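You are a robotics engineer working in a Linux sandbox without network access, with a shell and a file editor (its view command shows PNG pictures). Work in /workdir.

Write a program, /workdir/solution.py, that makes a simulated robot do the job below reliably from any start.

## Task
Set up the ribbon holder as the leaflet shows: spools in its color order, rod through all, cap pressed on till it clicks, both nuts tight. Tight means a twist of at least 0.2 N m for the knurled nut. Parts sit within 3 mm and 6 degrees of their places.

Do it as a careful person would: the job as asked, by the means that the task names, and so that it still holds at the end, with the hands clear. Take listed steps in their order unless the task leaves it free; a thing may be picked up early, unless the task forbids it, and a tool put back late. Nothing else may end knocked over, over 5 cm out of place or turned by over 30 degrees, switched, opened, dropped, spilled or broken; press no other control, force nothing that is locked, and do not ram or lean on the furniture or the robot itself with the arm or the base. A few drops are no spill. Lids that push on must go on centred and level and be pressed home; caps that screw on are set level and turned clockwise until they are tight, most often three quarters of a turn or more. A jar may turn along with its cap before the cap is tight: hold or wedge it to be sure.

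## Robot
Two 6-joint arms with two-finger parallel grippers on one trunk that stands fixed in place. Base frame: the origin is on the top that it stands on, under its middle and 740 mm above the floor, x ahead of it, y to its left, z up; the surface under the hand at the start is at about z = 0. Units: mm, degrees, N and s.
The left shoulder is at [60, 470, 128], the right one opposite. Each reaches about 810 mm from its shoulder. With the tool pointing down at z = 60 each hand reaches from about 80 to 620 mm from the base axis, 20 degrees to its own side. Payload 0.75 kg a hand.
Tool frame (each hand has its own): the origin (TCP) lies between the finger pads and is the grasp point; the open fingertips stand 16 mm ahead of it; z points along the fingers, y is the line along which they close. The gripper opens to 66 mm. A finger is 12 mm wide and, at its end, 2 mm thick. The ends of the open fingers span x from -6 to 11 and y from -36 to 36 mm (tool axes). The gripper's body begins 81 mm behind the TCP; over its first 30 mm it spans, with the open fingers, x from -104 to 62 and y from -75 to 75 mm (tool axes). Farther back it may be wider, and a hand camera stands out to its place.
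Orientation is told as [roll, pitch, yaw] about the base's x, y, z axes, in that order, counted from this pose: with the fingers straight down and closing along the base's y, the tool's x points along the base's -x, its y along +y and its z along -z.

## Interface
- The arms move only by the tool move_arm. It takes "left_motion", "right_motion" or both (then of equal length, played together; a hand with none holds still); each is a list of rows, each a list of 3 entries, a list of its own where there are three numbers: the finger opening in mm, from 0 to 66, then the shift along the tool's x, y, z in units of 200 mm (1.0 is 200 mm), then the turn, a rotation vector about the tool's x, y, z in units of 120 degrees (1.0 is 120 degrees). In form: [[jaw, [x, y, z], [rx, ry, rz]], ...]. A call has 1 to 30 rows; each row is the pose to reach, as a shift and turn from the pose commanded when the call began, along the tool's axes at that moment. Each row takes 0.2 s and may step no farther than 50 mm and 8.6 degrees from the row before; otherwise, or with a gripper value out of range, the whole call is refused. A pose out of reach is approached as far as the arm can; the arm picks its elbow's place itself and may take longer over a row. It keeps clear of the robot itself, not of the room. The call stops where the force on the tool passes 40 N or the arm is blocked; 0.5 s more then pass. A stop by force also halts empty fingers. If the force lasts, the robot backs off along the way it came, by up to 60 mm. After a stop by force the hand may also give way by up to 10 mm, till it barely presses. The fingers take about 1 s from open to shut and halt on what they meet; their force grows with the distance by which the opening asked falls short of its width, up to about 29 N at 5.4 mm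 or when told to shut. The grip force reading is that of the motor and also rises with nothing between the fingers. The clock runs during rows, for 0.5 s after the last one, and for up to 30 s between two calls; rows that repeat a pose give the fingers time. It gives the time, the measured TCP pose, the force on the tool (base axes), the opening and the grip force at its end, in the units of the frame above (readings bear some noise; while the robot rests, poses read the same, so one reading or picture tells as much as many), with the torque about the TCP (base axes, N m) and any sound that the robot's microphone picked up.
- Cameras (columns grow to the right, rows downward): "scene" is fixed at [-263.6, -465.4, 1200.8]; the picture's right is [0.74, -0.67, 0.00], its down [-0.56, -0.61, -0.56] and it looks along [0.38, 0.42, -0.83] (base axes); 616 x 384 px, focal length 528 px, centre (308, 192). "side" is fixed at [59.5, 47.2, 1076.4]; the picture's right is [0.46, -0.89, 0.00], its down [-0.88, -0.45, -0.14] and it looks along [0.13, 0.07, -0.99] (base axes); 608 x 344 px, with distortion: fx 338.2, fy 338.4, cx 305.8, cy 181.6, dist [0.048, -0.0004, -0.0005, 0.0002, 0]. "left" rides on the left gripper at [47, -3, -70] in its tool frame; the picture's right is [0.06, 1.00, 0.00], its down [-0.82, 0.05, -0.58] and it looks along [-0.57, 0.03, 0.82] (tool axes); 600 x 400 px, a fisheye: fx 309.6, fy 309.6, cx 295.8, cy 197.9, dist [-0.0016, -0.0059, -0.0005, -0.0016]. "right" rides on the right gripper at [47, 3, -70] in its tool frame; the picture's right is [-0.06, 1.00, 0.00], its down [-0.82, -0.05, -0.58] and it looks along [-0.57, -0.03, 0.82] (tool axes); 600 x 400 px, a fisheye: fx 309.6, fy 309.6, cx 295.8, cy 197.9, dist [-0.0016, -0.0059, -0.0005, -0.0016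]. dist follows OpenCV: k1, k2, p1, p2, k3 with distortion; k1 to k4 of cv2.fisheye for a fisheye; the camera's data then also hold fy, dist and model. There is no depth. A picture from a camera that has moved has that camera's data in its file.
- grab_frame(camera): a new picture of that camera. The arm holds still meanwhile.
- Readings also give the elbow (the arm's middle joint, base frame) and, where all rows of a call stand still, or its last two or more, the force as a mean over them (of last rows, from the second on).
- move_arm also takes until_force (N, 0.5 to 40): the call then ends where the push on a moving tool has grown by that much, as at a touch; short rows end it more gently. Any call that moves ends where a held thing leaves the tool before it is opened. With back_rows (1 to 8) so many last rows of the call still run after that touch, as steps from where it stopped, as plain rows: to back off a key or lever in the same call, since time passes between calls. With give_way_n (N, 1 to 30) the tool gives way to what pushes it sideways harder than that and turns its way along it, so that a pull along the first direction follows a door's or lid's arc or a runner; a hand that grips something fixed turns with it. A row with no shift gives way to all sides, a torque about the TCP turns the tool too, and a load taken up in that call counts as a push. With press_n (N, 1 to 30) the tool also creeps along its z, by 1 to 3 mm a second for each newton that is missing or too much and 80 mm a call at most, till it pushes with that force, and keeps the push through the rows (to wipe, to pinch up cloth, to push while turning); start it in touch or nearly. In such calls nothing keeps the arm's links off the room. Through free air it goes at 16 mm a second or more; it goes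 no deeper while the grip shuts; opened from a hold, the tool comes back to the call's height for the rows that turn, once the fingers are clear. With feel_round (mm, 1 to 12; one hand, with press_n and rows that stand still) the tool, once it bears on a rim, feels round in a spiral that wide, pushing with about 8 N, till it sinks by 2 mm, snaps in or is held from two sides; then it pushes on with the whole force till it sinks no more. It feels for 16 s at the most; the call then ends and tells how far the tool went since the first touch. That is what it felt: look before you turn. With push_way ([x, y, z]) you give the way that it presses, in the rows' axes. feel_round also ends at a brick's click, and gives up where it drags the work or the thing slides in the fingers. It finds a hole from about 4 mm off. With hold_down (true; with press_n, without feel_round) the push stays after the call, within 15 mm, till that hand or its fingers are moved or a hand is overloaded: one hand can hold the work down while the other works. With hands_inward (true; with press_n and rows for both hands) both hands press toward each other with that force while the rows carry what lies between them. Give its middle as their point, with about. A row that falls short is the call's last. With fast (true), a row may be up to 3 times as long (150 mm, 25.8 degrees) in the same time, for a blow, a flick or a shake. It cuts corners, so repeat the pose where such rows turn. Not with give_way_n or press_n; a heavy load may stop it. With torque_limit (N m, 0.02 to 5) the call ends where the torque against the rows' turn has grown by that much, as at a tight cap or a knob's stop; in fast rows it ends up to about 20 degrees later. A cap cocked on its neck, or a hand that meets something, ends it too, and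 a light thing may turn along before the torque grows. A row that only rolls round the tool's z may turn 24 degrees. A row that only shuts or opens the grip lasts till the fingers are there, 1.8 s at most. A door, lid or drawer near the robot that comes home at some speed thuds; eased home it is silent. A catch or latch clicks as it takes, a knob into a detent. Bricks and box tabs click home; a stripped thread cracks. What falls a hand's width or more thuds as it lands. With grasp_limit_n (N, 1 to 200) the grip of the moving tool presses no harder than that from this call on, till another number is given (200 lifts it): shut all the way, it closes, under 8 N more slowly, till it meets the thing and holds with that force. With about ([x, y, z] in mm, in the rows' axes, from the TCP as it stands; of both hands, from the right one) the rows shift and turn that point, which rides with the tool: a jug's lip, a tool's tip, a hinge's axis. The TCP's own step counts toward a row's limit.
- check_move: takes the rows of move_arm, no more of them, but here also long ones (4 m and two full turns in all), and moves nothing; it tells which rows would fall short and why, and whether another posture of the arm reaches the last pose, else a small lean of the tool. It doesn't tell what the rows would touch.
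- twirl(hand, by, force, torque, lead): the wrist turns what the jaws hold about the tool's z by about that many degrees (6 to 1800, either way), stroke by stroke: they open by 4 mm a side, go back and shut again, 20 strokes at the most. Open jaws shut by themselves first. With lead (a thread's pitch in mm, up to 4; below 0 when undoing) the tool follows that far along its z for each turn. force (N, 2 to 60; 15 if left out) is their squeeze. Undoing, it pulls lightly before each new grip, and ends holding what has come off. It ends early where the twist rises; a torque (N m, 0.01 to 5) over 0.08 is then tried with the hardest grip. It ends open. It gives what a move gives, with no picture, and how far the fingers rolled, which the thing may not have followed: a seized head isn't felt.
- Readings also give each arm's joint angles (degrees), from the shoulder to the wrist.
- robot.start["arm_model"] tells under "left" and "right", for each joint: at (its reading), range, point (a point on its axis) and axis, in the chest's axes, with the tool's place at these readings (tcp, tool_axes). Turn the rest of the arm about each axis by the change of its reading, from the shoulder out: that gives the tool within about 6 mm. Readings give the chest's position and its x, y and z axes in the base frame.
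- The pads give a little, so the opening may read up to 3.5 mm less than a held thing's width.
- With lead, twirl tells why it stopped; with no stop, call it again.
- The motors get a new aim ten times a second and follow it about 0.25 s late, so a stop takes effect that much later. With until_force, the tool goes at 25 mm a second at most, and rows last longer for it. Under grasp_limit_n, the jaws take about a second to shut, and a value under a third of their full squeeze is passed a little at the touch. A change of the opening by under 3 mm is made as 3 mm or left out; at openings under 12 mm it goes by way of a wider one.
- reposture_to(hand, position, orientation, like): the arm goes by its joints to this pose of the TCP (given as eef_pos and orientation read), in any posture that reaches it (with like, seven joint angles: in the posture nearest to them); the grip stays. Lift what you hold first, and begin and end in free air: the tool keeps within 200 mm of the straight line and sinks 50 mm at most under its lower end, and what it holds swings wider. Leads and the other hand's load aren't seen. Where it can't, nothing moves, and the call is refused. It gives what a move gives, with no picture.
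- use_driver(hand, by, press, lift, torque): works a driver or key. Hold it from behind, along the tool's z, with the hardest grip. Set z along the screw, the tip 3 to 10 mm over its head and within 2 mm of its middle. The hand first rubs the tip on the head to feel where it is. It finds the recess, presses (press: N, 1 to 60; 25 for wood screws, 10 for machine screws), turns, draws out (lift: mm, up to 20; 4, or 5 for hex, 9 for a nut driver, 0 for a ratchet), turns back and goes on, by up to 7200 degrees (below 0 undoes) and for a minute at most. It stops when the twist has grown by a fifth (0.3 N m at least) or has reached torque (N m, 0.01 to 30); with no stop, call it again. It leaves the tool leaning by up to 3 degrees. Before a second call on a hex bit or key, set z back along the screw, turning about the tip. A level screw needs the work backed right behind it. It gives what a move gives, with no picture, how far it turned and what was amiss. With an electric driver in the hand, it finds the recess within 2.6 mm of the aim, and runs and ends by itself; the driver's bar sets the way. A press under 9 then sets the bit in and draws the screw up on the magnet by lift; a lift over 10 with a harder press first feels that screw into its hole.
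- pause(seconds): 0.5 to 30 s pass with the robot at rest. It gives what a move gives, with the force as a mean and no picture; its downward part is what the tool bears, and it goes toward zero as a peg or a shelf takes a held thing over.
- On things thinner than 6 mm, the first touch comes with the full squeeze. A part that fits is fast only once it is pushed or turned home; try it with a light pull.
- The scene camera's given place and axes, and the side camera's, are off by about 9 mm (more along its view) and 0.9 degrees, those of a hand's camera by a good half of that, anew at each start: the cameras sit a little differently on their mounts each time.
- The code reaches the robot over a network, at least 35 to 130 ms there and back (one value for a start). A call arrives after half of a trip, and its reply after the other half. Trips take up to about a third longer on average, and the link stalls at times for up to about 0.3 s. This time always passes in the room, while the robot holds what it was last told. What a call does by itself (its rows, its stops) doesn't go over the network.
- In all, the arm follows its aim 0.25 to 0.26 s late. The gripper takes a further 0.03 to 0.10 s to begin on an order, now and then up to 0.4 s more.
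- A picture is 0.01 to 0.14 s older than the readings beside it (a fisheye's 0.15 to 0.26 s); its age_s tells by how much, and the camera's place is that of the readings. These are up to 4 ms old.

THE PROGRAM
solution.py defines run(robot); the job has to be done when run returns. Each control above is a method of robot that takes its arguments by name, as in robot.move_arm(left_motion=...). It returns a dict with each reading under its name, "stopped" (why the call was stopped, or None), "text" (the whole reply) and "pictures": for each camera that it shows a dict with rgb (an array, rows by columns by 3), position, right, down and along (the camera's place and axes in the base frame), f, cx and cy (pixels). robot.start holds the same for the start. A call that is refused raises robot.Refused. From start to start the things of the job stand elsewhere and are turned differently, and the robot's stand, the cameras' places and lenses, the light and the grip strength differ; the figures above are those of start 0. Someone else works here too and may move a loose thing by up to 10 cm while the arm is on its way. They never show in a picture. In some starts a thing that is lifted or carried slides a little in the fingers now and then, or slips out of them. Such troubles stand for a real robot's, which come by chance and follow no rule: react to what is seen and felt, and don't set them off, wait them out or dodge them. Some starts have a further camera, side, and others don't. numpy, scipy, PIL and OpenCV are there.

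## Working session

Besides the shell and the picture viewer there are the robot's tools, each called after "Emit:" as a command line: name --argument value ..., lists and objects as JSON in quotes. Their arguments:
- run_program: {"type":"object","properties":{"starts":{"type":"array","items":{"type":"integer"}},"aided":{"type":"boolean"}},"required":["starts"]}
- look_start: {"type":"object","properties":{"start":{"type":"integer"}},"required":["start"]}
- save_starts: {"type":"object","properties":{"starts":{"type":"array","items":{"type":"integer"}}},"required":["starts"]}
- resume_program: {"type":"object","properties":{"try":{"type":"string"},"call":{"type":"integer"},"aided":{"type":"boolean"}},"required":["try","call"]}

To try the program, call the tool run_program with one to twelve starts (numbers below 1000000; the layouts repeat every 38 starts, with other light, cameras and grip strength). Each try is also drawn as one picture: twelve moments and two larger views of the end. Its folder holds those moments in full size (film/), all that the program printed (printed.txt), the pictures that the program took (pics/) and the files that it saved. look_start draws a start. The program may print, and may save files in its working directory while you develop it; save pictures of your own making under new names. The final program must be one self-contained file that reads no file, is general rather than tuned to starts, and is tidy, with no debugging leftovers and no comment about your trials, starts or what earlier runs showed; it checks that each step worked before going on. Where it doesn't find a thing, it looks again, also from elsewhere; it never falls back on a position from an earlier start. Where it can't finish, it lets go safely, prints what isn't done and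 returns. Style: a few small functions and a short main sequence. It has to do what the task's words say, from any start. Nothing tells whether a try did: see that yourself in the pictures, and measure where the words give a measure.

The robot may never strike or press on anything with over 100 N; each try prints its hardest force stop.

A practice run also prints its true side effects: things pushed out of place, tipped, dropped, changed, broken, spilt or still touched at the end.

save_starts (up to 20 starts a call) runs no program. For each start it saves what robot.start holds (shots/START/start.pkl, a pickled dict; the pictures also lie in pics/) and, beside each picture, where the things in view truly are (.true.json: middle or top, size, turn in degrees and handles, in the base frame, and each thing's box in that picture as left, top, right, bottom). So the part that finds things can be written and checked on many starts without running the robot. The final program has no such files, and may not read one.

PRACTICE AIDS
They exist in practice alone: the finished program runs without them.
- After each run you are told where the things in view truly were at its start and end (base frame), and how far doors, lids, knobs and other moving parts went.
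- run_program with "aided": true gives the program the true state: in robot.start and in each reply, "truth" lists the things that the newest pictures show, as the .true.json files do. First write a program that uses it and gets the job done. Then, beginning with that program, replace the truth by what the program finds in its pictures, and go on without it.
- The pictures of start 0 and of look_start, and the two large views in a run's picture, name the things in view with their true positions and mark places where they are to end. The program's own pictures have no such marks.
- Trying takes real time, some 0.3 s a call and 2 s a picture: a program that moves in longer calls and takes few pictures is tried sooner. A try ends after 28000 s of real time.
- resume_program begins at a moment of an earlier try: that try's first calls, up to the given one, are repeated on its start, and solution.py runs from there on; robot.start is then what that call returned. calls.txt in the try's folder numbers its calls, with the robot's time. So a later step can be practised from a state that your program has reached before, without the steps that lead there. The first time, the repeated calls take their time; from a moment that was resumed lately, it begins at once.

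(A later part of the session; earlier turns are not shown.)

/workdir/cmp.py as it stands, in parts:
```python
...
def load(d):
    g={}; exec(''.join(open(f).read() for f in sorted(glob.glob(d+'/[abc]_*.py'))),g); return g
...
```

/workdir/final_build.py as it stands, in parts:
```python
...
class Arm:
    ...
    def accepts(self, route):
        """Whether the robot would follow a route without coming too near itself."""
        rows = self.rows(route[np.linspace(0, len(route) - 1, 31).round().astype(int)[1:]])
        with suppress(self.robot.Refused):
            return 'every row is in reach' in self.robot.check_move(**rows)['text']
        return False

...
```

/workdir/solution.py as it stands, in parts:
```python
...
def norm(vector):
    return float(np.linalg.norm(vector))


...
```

View /workdir/v/a.png

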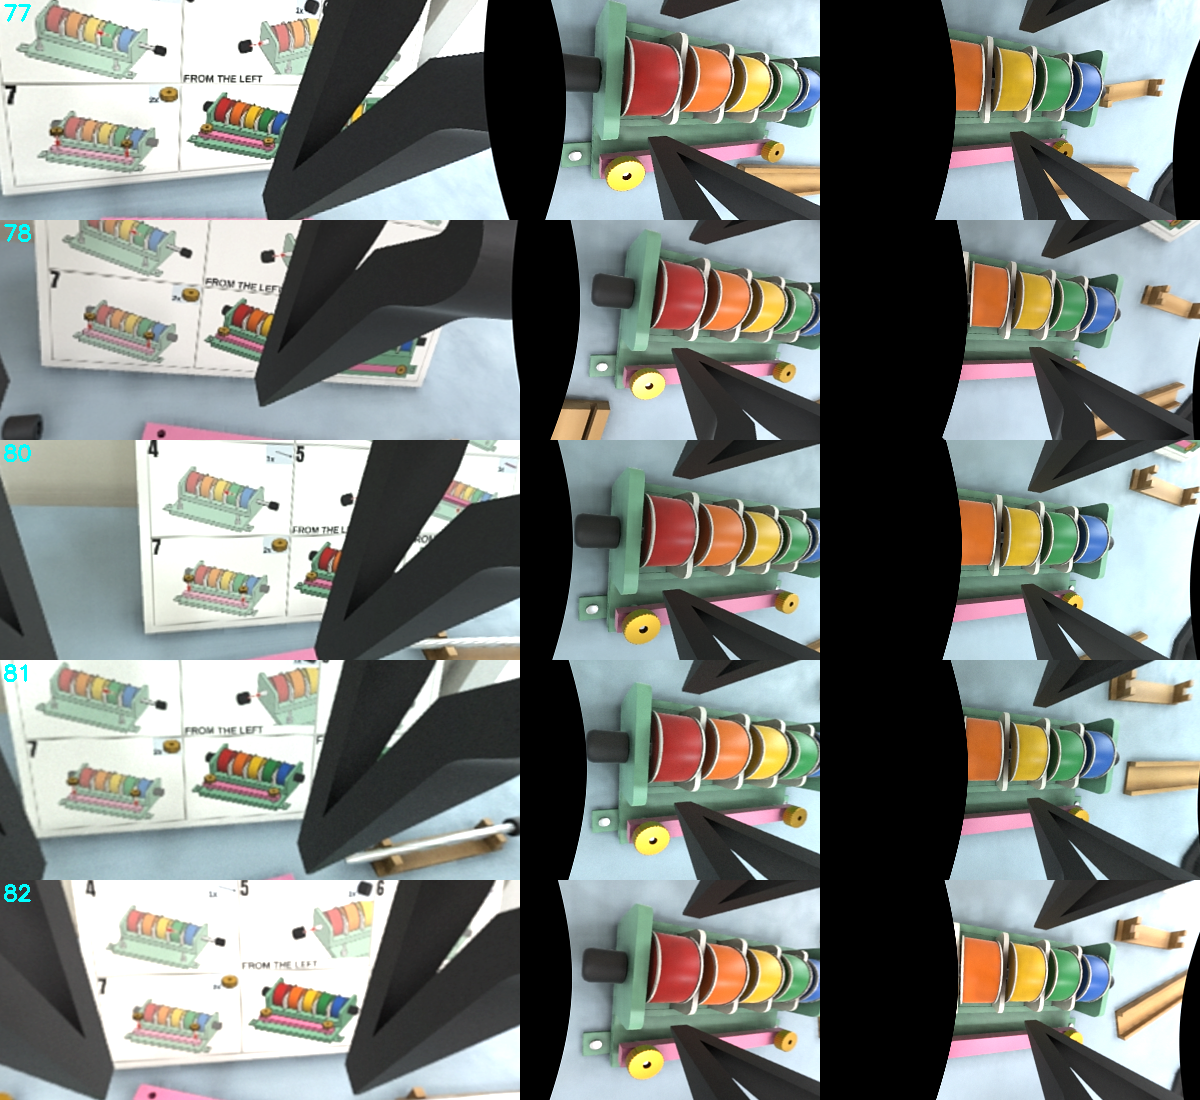

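View /workdir/v/b.png

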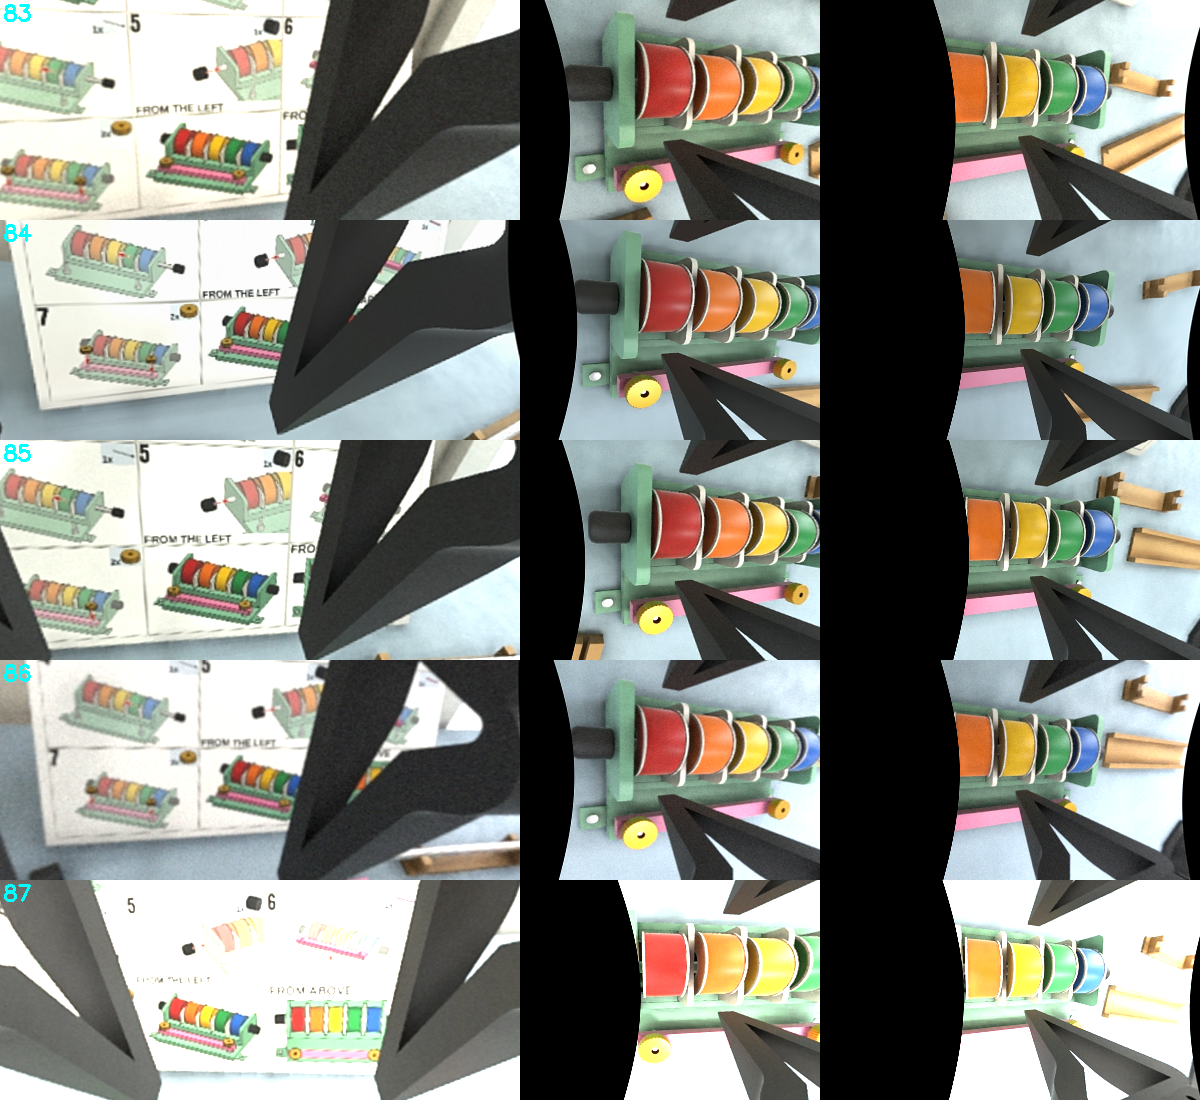

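```bash
cd /workdir && for d in runs/053_start*; do echo "$d: $(cat $d/printed.txt | tr '\n' '|') grabs $(grep -c grab_frame $d/calls.txt) repost $(grep -c reposture $d/calls.txt) last $(tail -1 $d/calls.txt)"; done; echo; for d in runs/051_start*; do echo "$d $(grep twists $d/notes.txt | sed 's/.*twists//' | tr '\n' ' ' | cut -c1-260)"; done
```

```text
runs/053_start77: The ribbon holder is set up.| grabs 114 repost 2 last 844 1294.9 s move_arm
runs/053_start78: The ribbon holder is set up.| grabs 116 repost 2 last 912 1474.0 s move_arm
runs/053_start80: The ribbon holder is set up.| grabs 110 repost 2 last 851 1345.9 s move_arm
runs/053_start81: The ribbon holder is set up.| grabs 119 repost 2 last 931 1575.8 s move_arm
runs/053_start82: The ribbon holder is set up.| grabs 119 repost 2 last 983 1606.8 s move_arm
runs/053_start83: The ribbon holder is set up.| grabs 119 repost 2 last 897 1504.7 s move_arm
runs/053_start84: The ribbon holder is set up.| grabs 112 repost 2 last 892 1443.3 s move_arm
runs/053_start85: The ribbon holder is set up.| grabs 118 repost 2 last 901 1540.8 s move_arm
runs/053_start86: The ribbon holder is set up.| grabs 140 repost 4 last 1123 1840.7 s move_arm
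runs/053_start87: The ribbon holder is set up.| grabs 129 repost 2 last 952 1488.3 s move_arm

runs/051_start67  [np.float64(0.09)]  [np.float64(0.09), np.float64(0.4)]  [np.float64(0.11)]  [np.float64(0.11), np.float64(0.22)]  [np.float64(0.11), np.float64(0.22), np.float64(0.39)] 
runs/051_start68  [np.float64(0.08)]  [np.float64(0.08), np.float64(0.44)]  [np.float64(0.12)]  [np.float64(0.12), np.float64(0.12)]  [np.float64(0.12), np.float64(0.12), np.float64(0.39)] 
runs/051_start69  [np.float64(0.1)]  [np.float64(0.1), np.float64(0.35)]  [np.float64(0.1), np.float64(0.35), np.float64(0.41)]  [np.float64(0.1)]  [np.float64(0.1), np.float64(0.4)] 
runs/051_start70  [np.float64(0.09)]  [np.float64(0.09), np.float64(0.29)]  [np.float64(0.09), np.float64(0.29), np.float64(0.35)]  [np.float64(0.09), np.float64(0.29), np.float64(0.35), np.float64(0.4)]  [np.float64(0.1)]  [np.float64(0.1), np.float64(0.32)]  [np.float64(0.1)
runs/051_start71  [np.float64(0.08)]  [np.float64(0.08), np.float64(0.38)]  [np.float64(0.12)]  [np.float64(0.12), np.float64(0.3)]  [np.float64(0.12), np.float64(0.3), np.float64(0.38)] 
runs/051_start72  [np.float64(0.33)]  [np.float64(0.33), np.float64(0.32)]  [np.float64(0.14)]  [np.float64(0.14), np.float64(0.15)]  [np.float64(0.14), np.float64(0.15), np.float64(0.39)] 
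runs/051_start73  [np.float64(0.1)]  [np.float64(0.1), np.float64(0.15)]  [np.float64(0.1), np.float64(0.15), np.float64(0.37)]  [np.float64(0.1), np.float64(0.15), np.float64(0.37), np.float64(0.41)]  [np.float64(0.12)]  [np.float64(0.12), np.float64(0.36)]  [np.float64(0.12)
runs/051_start74  [np.float64(0.34)]  [np.float64(0.34), np.float64(0.38)]  [np.float64(0.09)]  [np.float64(0.09), np.float64(0.15)]  [np.float64(0.09), np.float64(0.15), np.float64(0.43)] 
runs/051_start75  [np.float64(0.11)]  [np.float64(0.11), np.float64(0.28)]  [np.float64(0.11), np.float64(0.28), np.float64(0.33)]  [np.float64(0.11), np.float64(0.28), np.float64(0.33), np.float64(0.37)]  [np.float64(0.1)]  [np.float64(0.1), np.float64(0.35)]  [np.float64(0.1
runs/051_start76  [np.float64(0.11)]  [np.float64(0.11), np.float64(0.39)]  [np.float64(0.12)]  [np.float64(0.12), np.float64(0.42)] 
```

```bash
cd /workdir && grep -n reposture runs/053_start86/calls.txt; cat > t96.py <<'EOF'
import glob,json,sys,re,numpy as np,cv2
d=sys.argv[1]; a,b=int(sys.argv[2]),int(sys.argv[3])
fs=sorted((int(re.match(r'\d+',f.split('/')[-1])[0]),f) for f in glob.glob(d+'/pics/*.png'))
fs=[f for f in fs if f[0]>0][a:b]; ims=[]
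for i,(n,f) in enumerate(fs):
    im=cv2.resize(cv2.imread(f),(186,124),interpolation=cv2.INTER_AREA); cv2.putText(im,f'{a+i}:{n}{f[-7]}',(2,12),0,.4,(0,255,255),1); ims.append(im)
while len(ims)%8: ims.append(np.zeros_like(ims[0]))
cv2.imwrite('v/a.png',np.vstack([np.hstack(ims[i:i+8]) for i in range(0,len(ims),8)]))
EOF
python t96.py runs/053_start86 31 140; python - <<'EOF'
import glob,json,re
# surveys show as runs of high, plumb pictures after the first one
for d in sorted(glob.glob('/workdir/runs/053_start*')):
    fs=sorted((int(re.match(r'\d+',f.split('/')[-1])[0]),f) for f in glob.glob(d+'/pics/*.json') if re.search(r'\d+_(left|right)\.json',f))
    hi=[n for n,f in fs if json.load(open(f))['position'][2]>280]
    print(d[-7:],len(hi),'late high pictures:',[n for n in hi if n>160])
EOF
```

```text
1:1 1.7 s reposture_to
2:2 2.5 s reposture_to
619:619 1195.8 s reposture_to
660:660 1246.7 s reposture_to
start77 18 late high pictures: []
start78 18 late high pictures: []
start80 18 late high pictures: []
start81 18 late high pictures: []
start82 18 late high pictures: []
start83 18 late high pictures: []
start84 18 late high pictures: []
start85 18 late high pictures: []
start86 32 late high pictures: [683, 687, 691, 695, 699, 703, 707, 711, 718, 723, 727, 731, 735, 739]
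start87 31 late high pictures: [539, 543, 547, 551, 555, 559, 563, 567, 574, 578, 582, 586, 590, 594]
```

View /workdir/v/a.png

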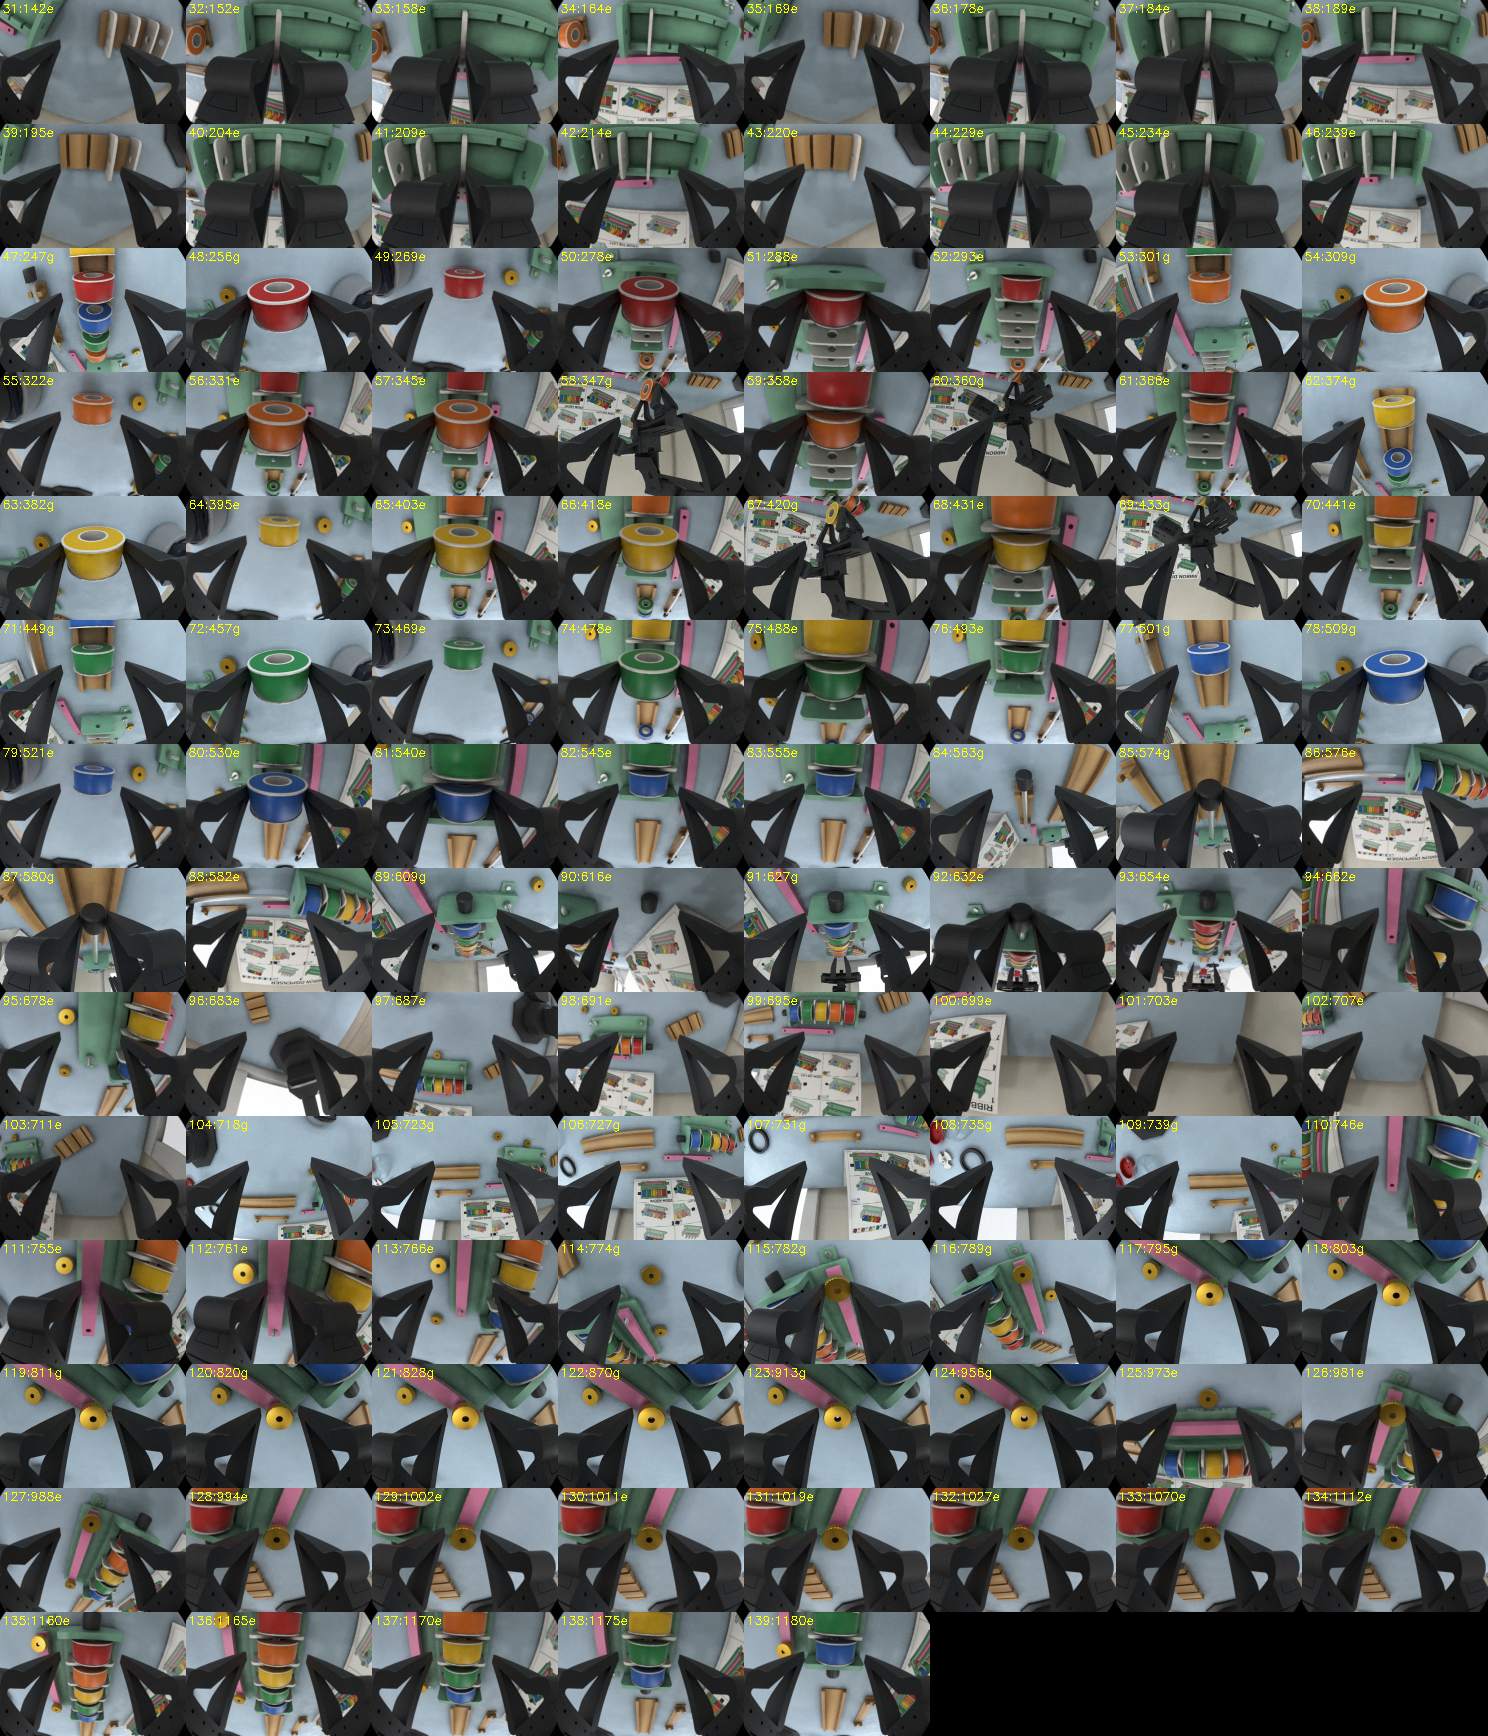

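```bash
cd /workdir && awk '$1>=590 && $1<=672' runs/053_start86/calls.txt | tr '\n' ';' | sed 's/move_arm/mv/g; s/check_move/ck/g; s/ s / /g'; echo; python t96.py runs/053_start87 60 129; python - <<'EOF'
import cv2,numpy as np,json
d='/workdir/runs/053_start86/pics/'
ims=[]
for n in ['654_left','662_left','678_left','695_left','727_right','746_left']:
    im=cv2.imread(d+n+'.png'); cv2.putText(im,n,(5,25),0,.8,(0,255,255),2); ims.append(cv2.resize(im,(480,320)))
    print(n,json.load(open(d+n+'.json'))['position'])
cv2.imwrite('/workdir/v/b.png',np.vstack([np.hstack(ims[:3]),np.hstack(ims[3:])]))
EOF
```

```text
590 1139.6 mv;591 1140.8 mv;592 1142.3 mv;593 1143.5 mv;594 1144.5 mv;595 1146.4 mv;596 1147.4 mv;597 1148.3 mv;598 1150.3 mv;599 1151.2 mv;600 1152.4 pause;601 1152.4 grab_frame;602 1157.4 ck;603 1162.0 mv;604 1163.6 ck;605 1164.3 ck;606 1170.9 mv;607 1173.9 mv;608 1175.0 pause;609 1175.1 grab_frame;610 1177.7 mv;611 1179.7 mv;612 1180.6 mv;613 1183.2 mv;614 1185.2 mv;615 1187.1 mv;616 1188.1 mv;617 1189.4 mv;618 1195.0 ck;619 1195.8 reposture_to;620 1196.2 ck;621 1202.8 mv;622 1204.1 mv;623 1205.3 pause;624 1205.3 grab_frame;625 1205.6 ck;626 1212.2 mv;627 1213.8 mv;628 1214.9 pause;629 1215.0 grab_frame;630 1215.2 ck;631 1220.4 mv;632 1221.5 pause;633 1221.5 grab_frame;634 1221.7 ck;635 1223.8 mv;636 1225.0 pause;637 1225.0 grab_frame;638 1225.2 ck;639 1227.5 mv;640 1228.7 pause;641 1228.7 grab_frame;642 1228.9 ck;643 1231.6 mv;644 1232.8 pause;645 1232.8 grab_frame;646 1233.0 ck;647 1235.5 mv;648 1236.7 pause;649 1236.7 grab_frame;650 1236.9 ck;651 1239.2 mv;652 1240.3 pause;653 1240.4 grab_frame;654 1240.5 ck;655 1242.7 mv;656 1243.8 pause;657 1243.9 grab_frame;658 1244.0 ck;659 1246.0 mv;660 1246.7 reposture_to;661 1246.9 ck;662 1249.8 mv;663 1251.0 pause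;664 1251.0 grab_frame;665 1251.1 ck;666 1253.1 mv;667 1254.2 pause;668 1254.3 grab_frame;669 1254.4 ck;670 1256.8 mv;671 1257.9 pause;672 1258.0 grab_frame;
654_left [345.4, 312.9, 138.7]
662_left [430.7, 19.1, 136.9]
678_left [267.3, 137.6, 152.4]
695_left [296.1, 143.5, 310.5]
727_right [293.2, -92.8, 310.7]
746_left [427.7, 21.8, 135.4]
```

View /workdir/v/a.png

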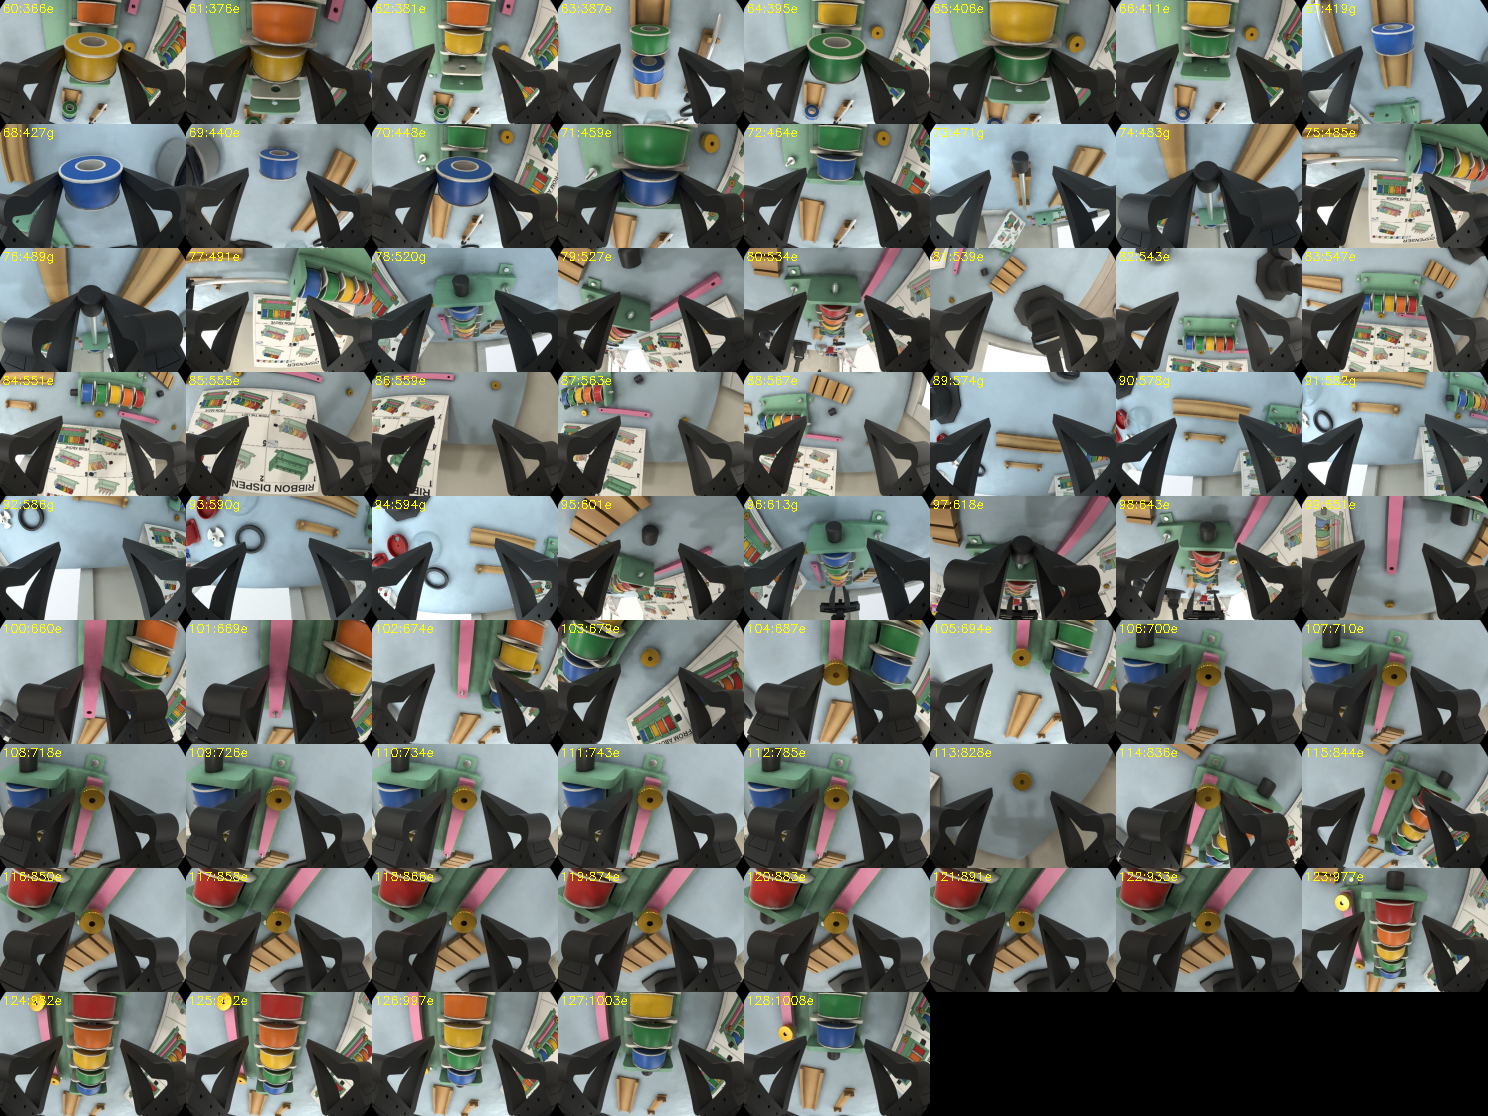

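View /workdir/v/b.png

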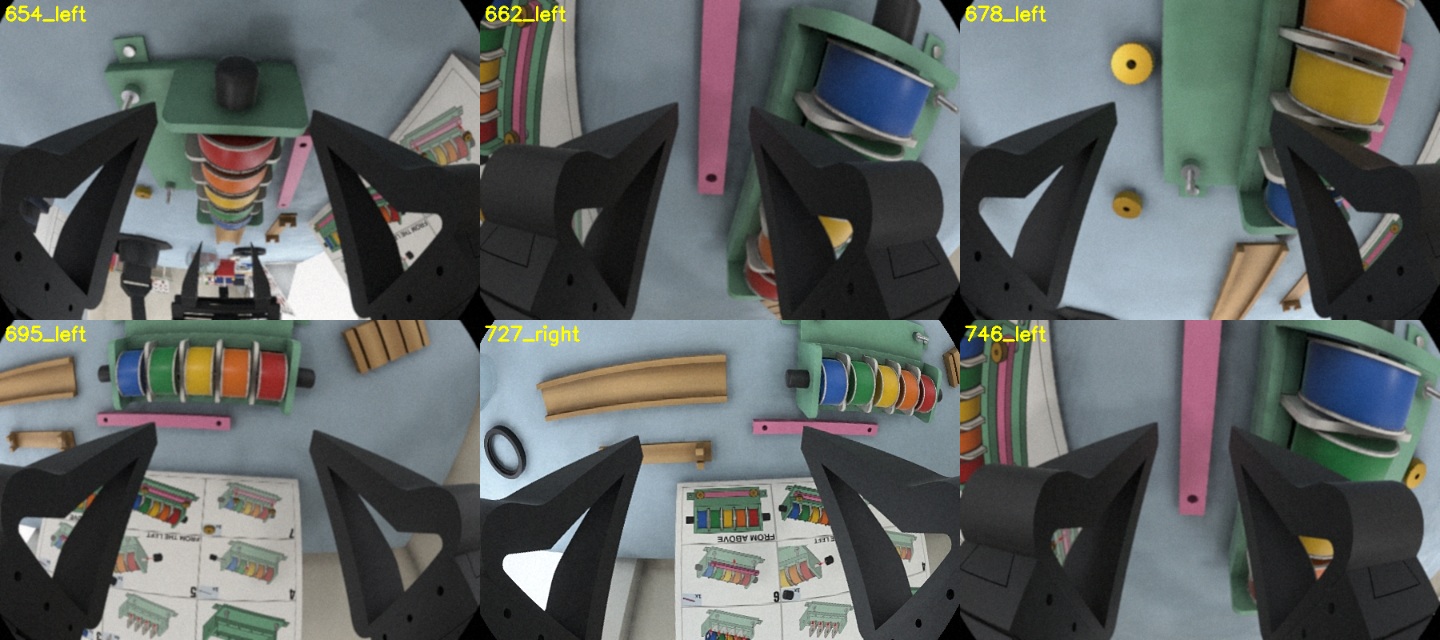

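```bash
cd /workdir && python - <<'EOF'
import glob,json,re,numpy as np,cv2
d='runs/053_start87'
fs=sorted((int(re.match(r'\d+',f.split('/')[-1])[0]),f) for f in glob.glob(d+'/pics/*.json') if re.search(r'\d+_(left|right)\.json',f))
T=np.array([345,375,11.]); ims=[]
for n,f in fs:
    if n>605: break
    J=json.load(open(f)); R=np.array([J['right'],J['down'],J['along']]); p=np.array(J['position'])
    def px(P):
        L=(P-p)@R.T; r=np.hypot(L[...,0],L[...,1]); a=np.arctan2(r,L[...,2]); return np.float32(J['cx']+J['f']*a*L[...,0]/r),np.float32(J['cy']+J['f']*a*L[...,1]/r)
    u,v=px(T)
    if not(25<u<575 and 8<v<260) or np.linalg.norm(T-p)>380: continue
    g=np.linspace(85,-85,170); yy,xx=np.meshgrid(g,g); P=T+np.stack([xx,yy,0*xx],-1)
    im=cv2.remap(cv2.imread(f[:-5]+'.png'),*px(P),cv2.INTER_LINEAR); cv2.drawMarker(im,(94,73),(0,0,255),0,8); cv2.putText(im,f'{n}{f[-8]}',(2,12),0,.45,(0,255,255),1); ims.append(im)
while len(ims)%8: ims.append(np.zeros_like(ims[0]))
cv2.imwrite('v/a.png',np.vstack([np.hstack(ims[i:i+8]) for i in range(0,len(ims),8)]))
EOF
cmp solution.py runs/053_start87/solution.py && echo "solution.py is the file that was run"; grep -nE "\bopen\(|pickle|truth|print\(|log\(|TODO|imwrite" solution.py; grep -n "#" solution.py | grep -v -- "-----" | cut -c1-140
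```

```text
solution.py is the file that was run
1905:            print(f'The {thing.kind.name} may be off centre: {trouble}')
1933:        print('The ribbon holder is set up.')
1936:        print(f'Stopped because {trouble}. Not installed: {", ".join(missing) or "nothing"}.')
178:# The holder's frame lies on the table under the rod's middle; y runs along the rod, the studs stand at -x.
319:# hue from, hue to, least and most saturation, least and most brightness (the table's is 1)
646:STIFFNESS = np.array([2.6, 6.0, 6.5, 1.3, 2.5, 1.0])  # N m for each degree that a joint trails its command
648:UPPER_ARM, ELBOW_LIMIT = 306.0, 446.0  # the elbow keeps this side of a y at which it would near the wall
911:# the tool's yaw, its lean sideways and towards the shoulder, and its distance from the holder
914:# doubts about the base's pose, the joint readings and the camera's mount
998:# where the hands wait and look from, in the robot's frame: x, y, yaw and the lean back towards the robot
1006:WORK_AREA = np.array([[-380, -620], [340, 480]])  # in the holder's frame
1007:ROBOT_FEET = ((0, 0, 65), (60, 470, 90), (60, -470, 90))  # x, y and radius
1008:# heights to which a hand rises where it is, and over its goal
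1252:# how a thing may have moved in the fingers
1632:STROKE = 160  # degrees that the wrist rolls either way
1633:TIGHT, FREE_TWIST = 0.38, 0.1  # N m: the twist to reach, and the most that the wrist's own friction adds to it
1634:# sideways shifts to try, in this order, where something does not go in
```

View /workdir/v/a.png

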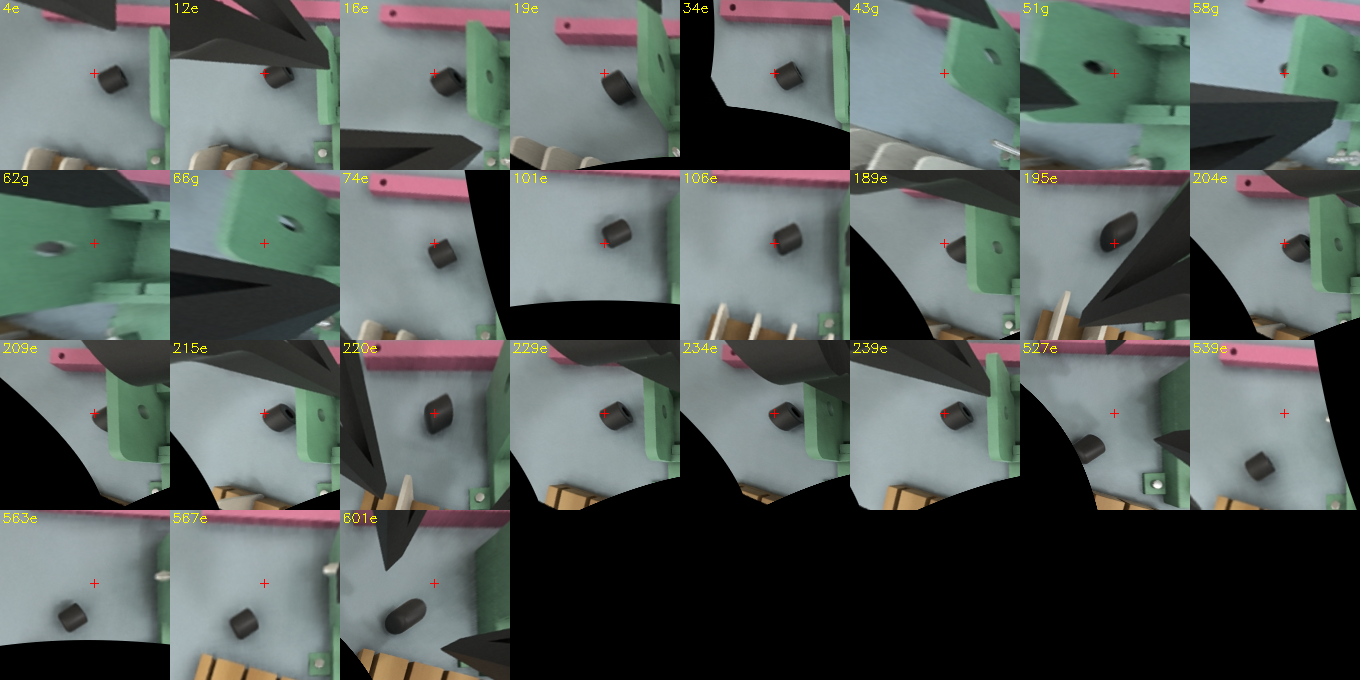

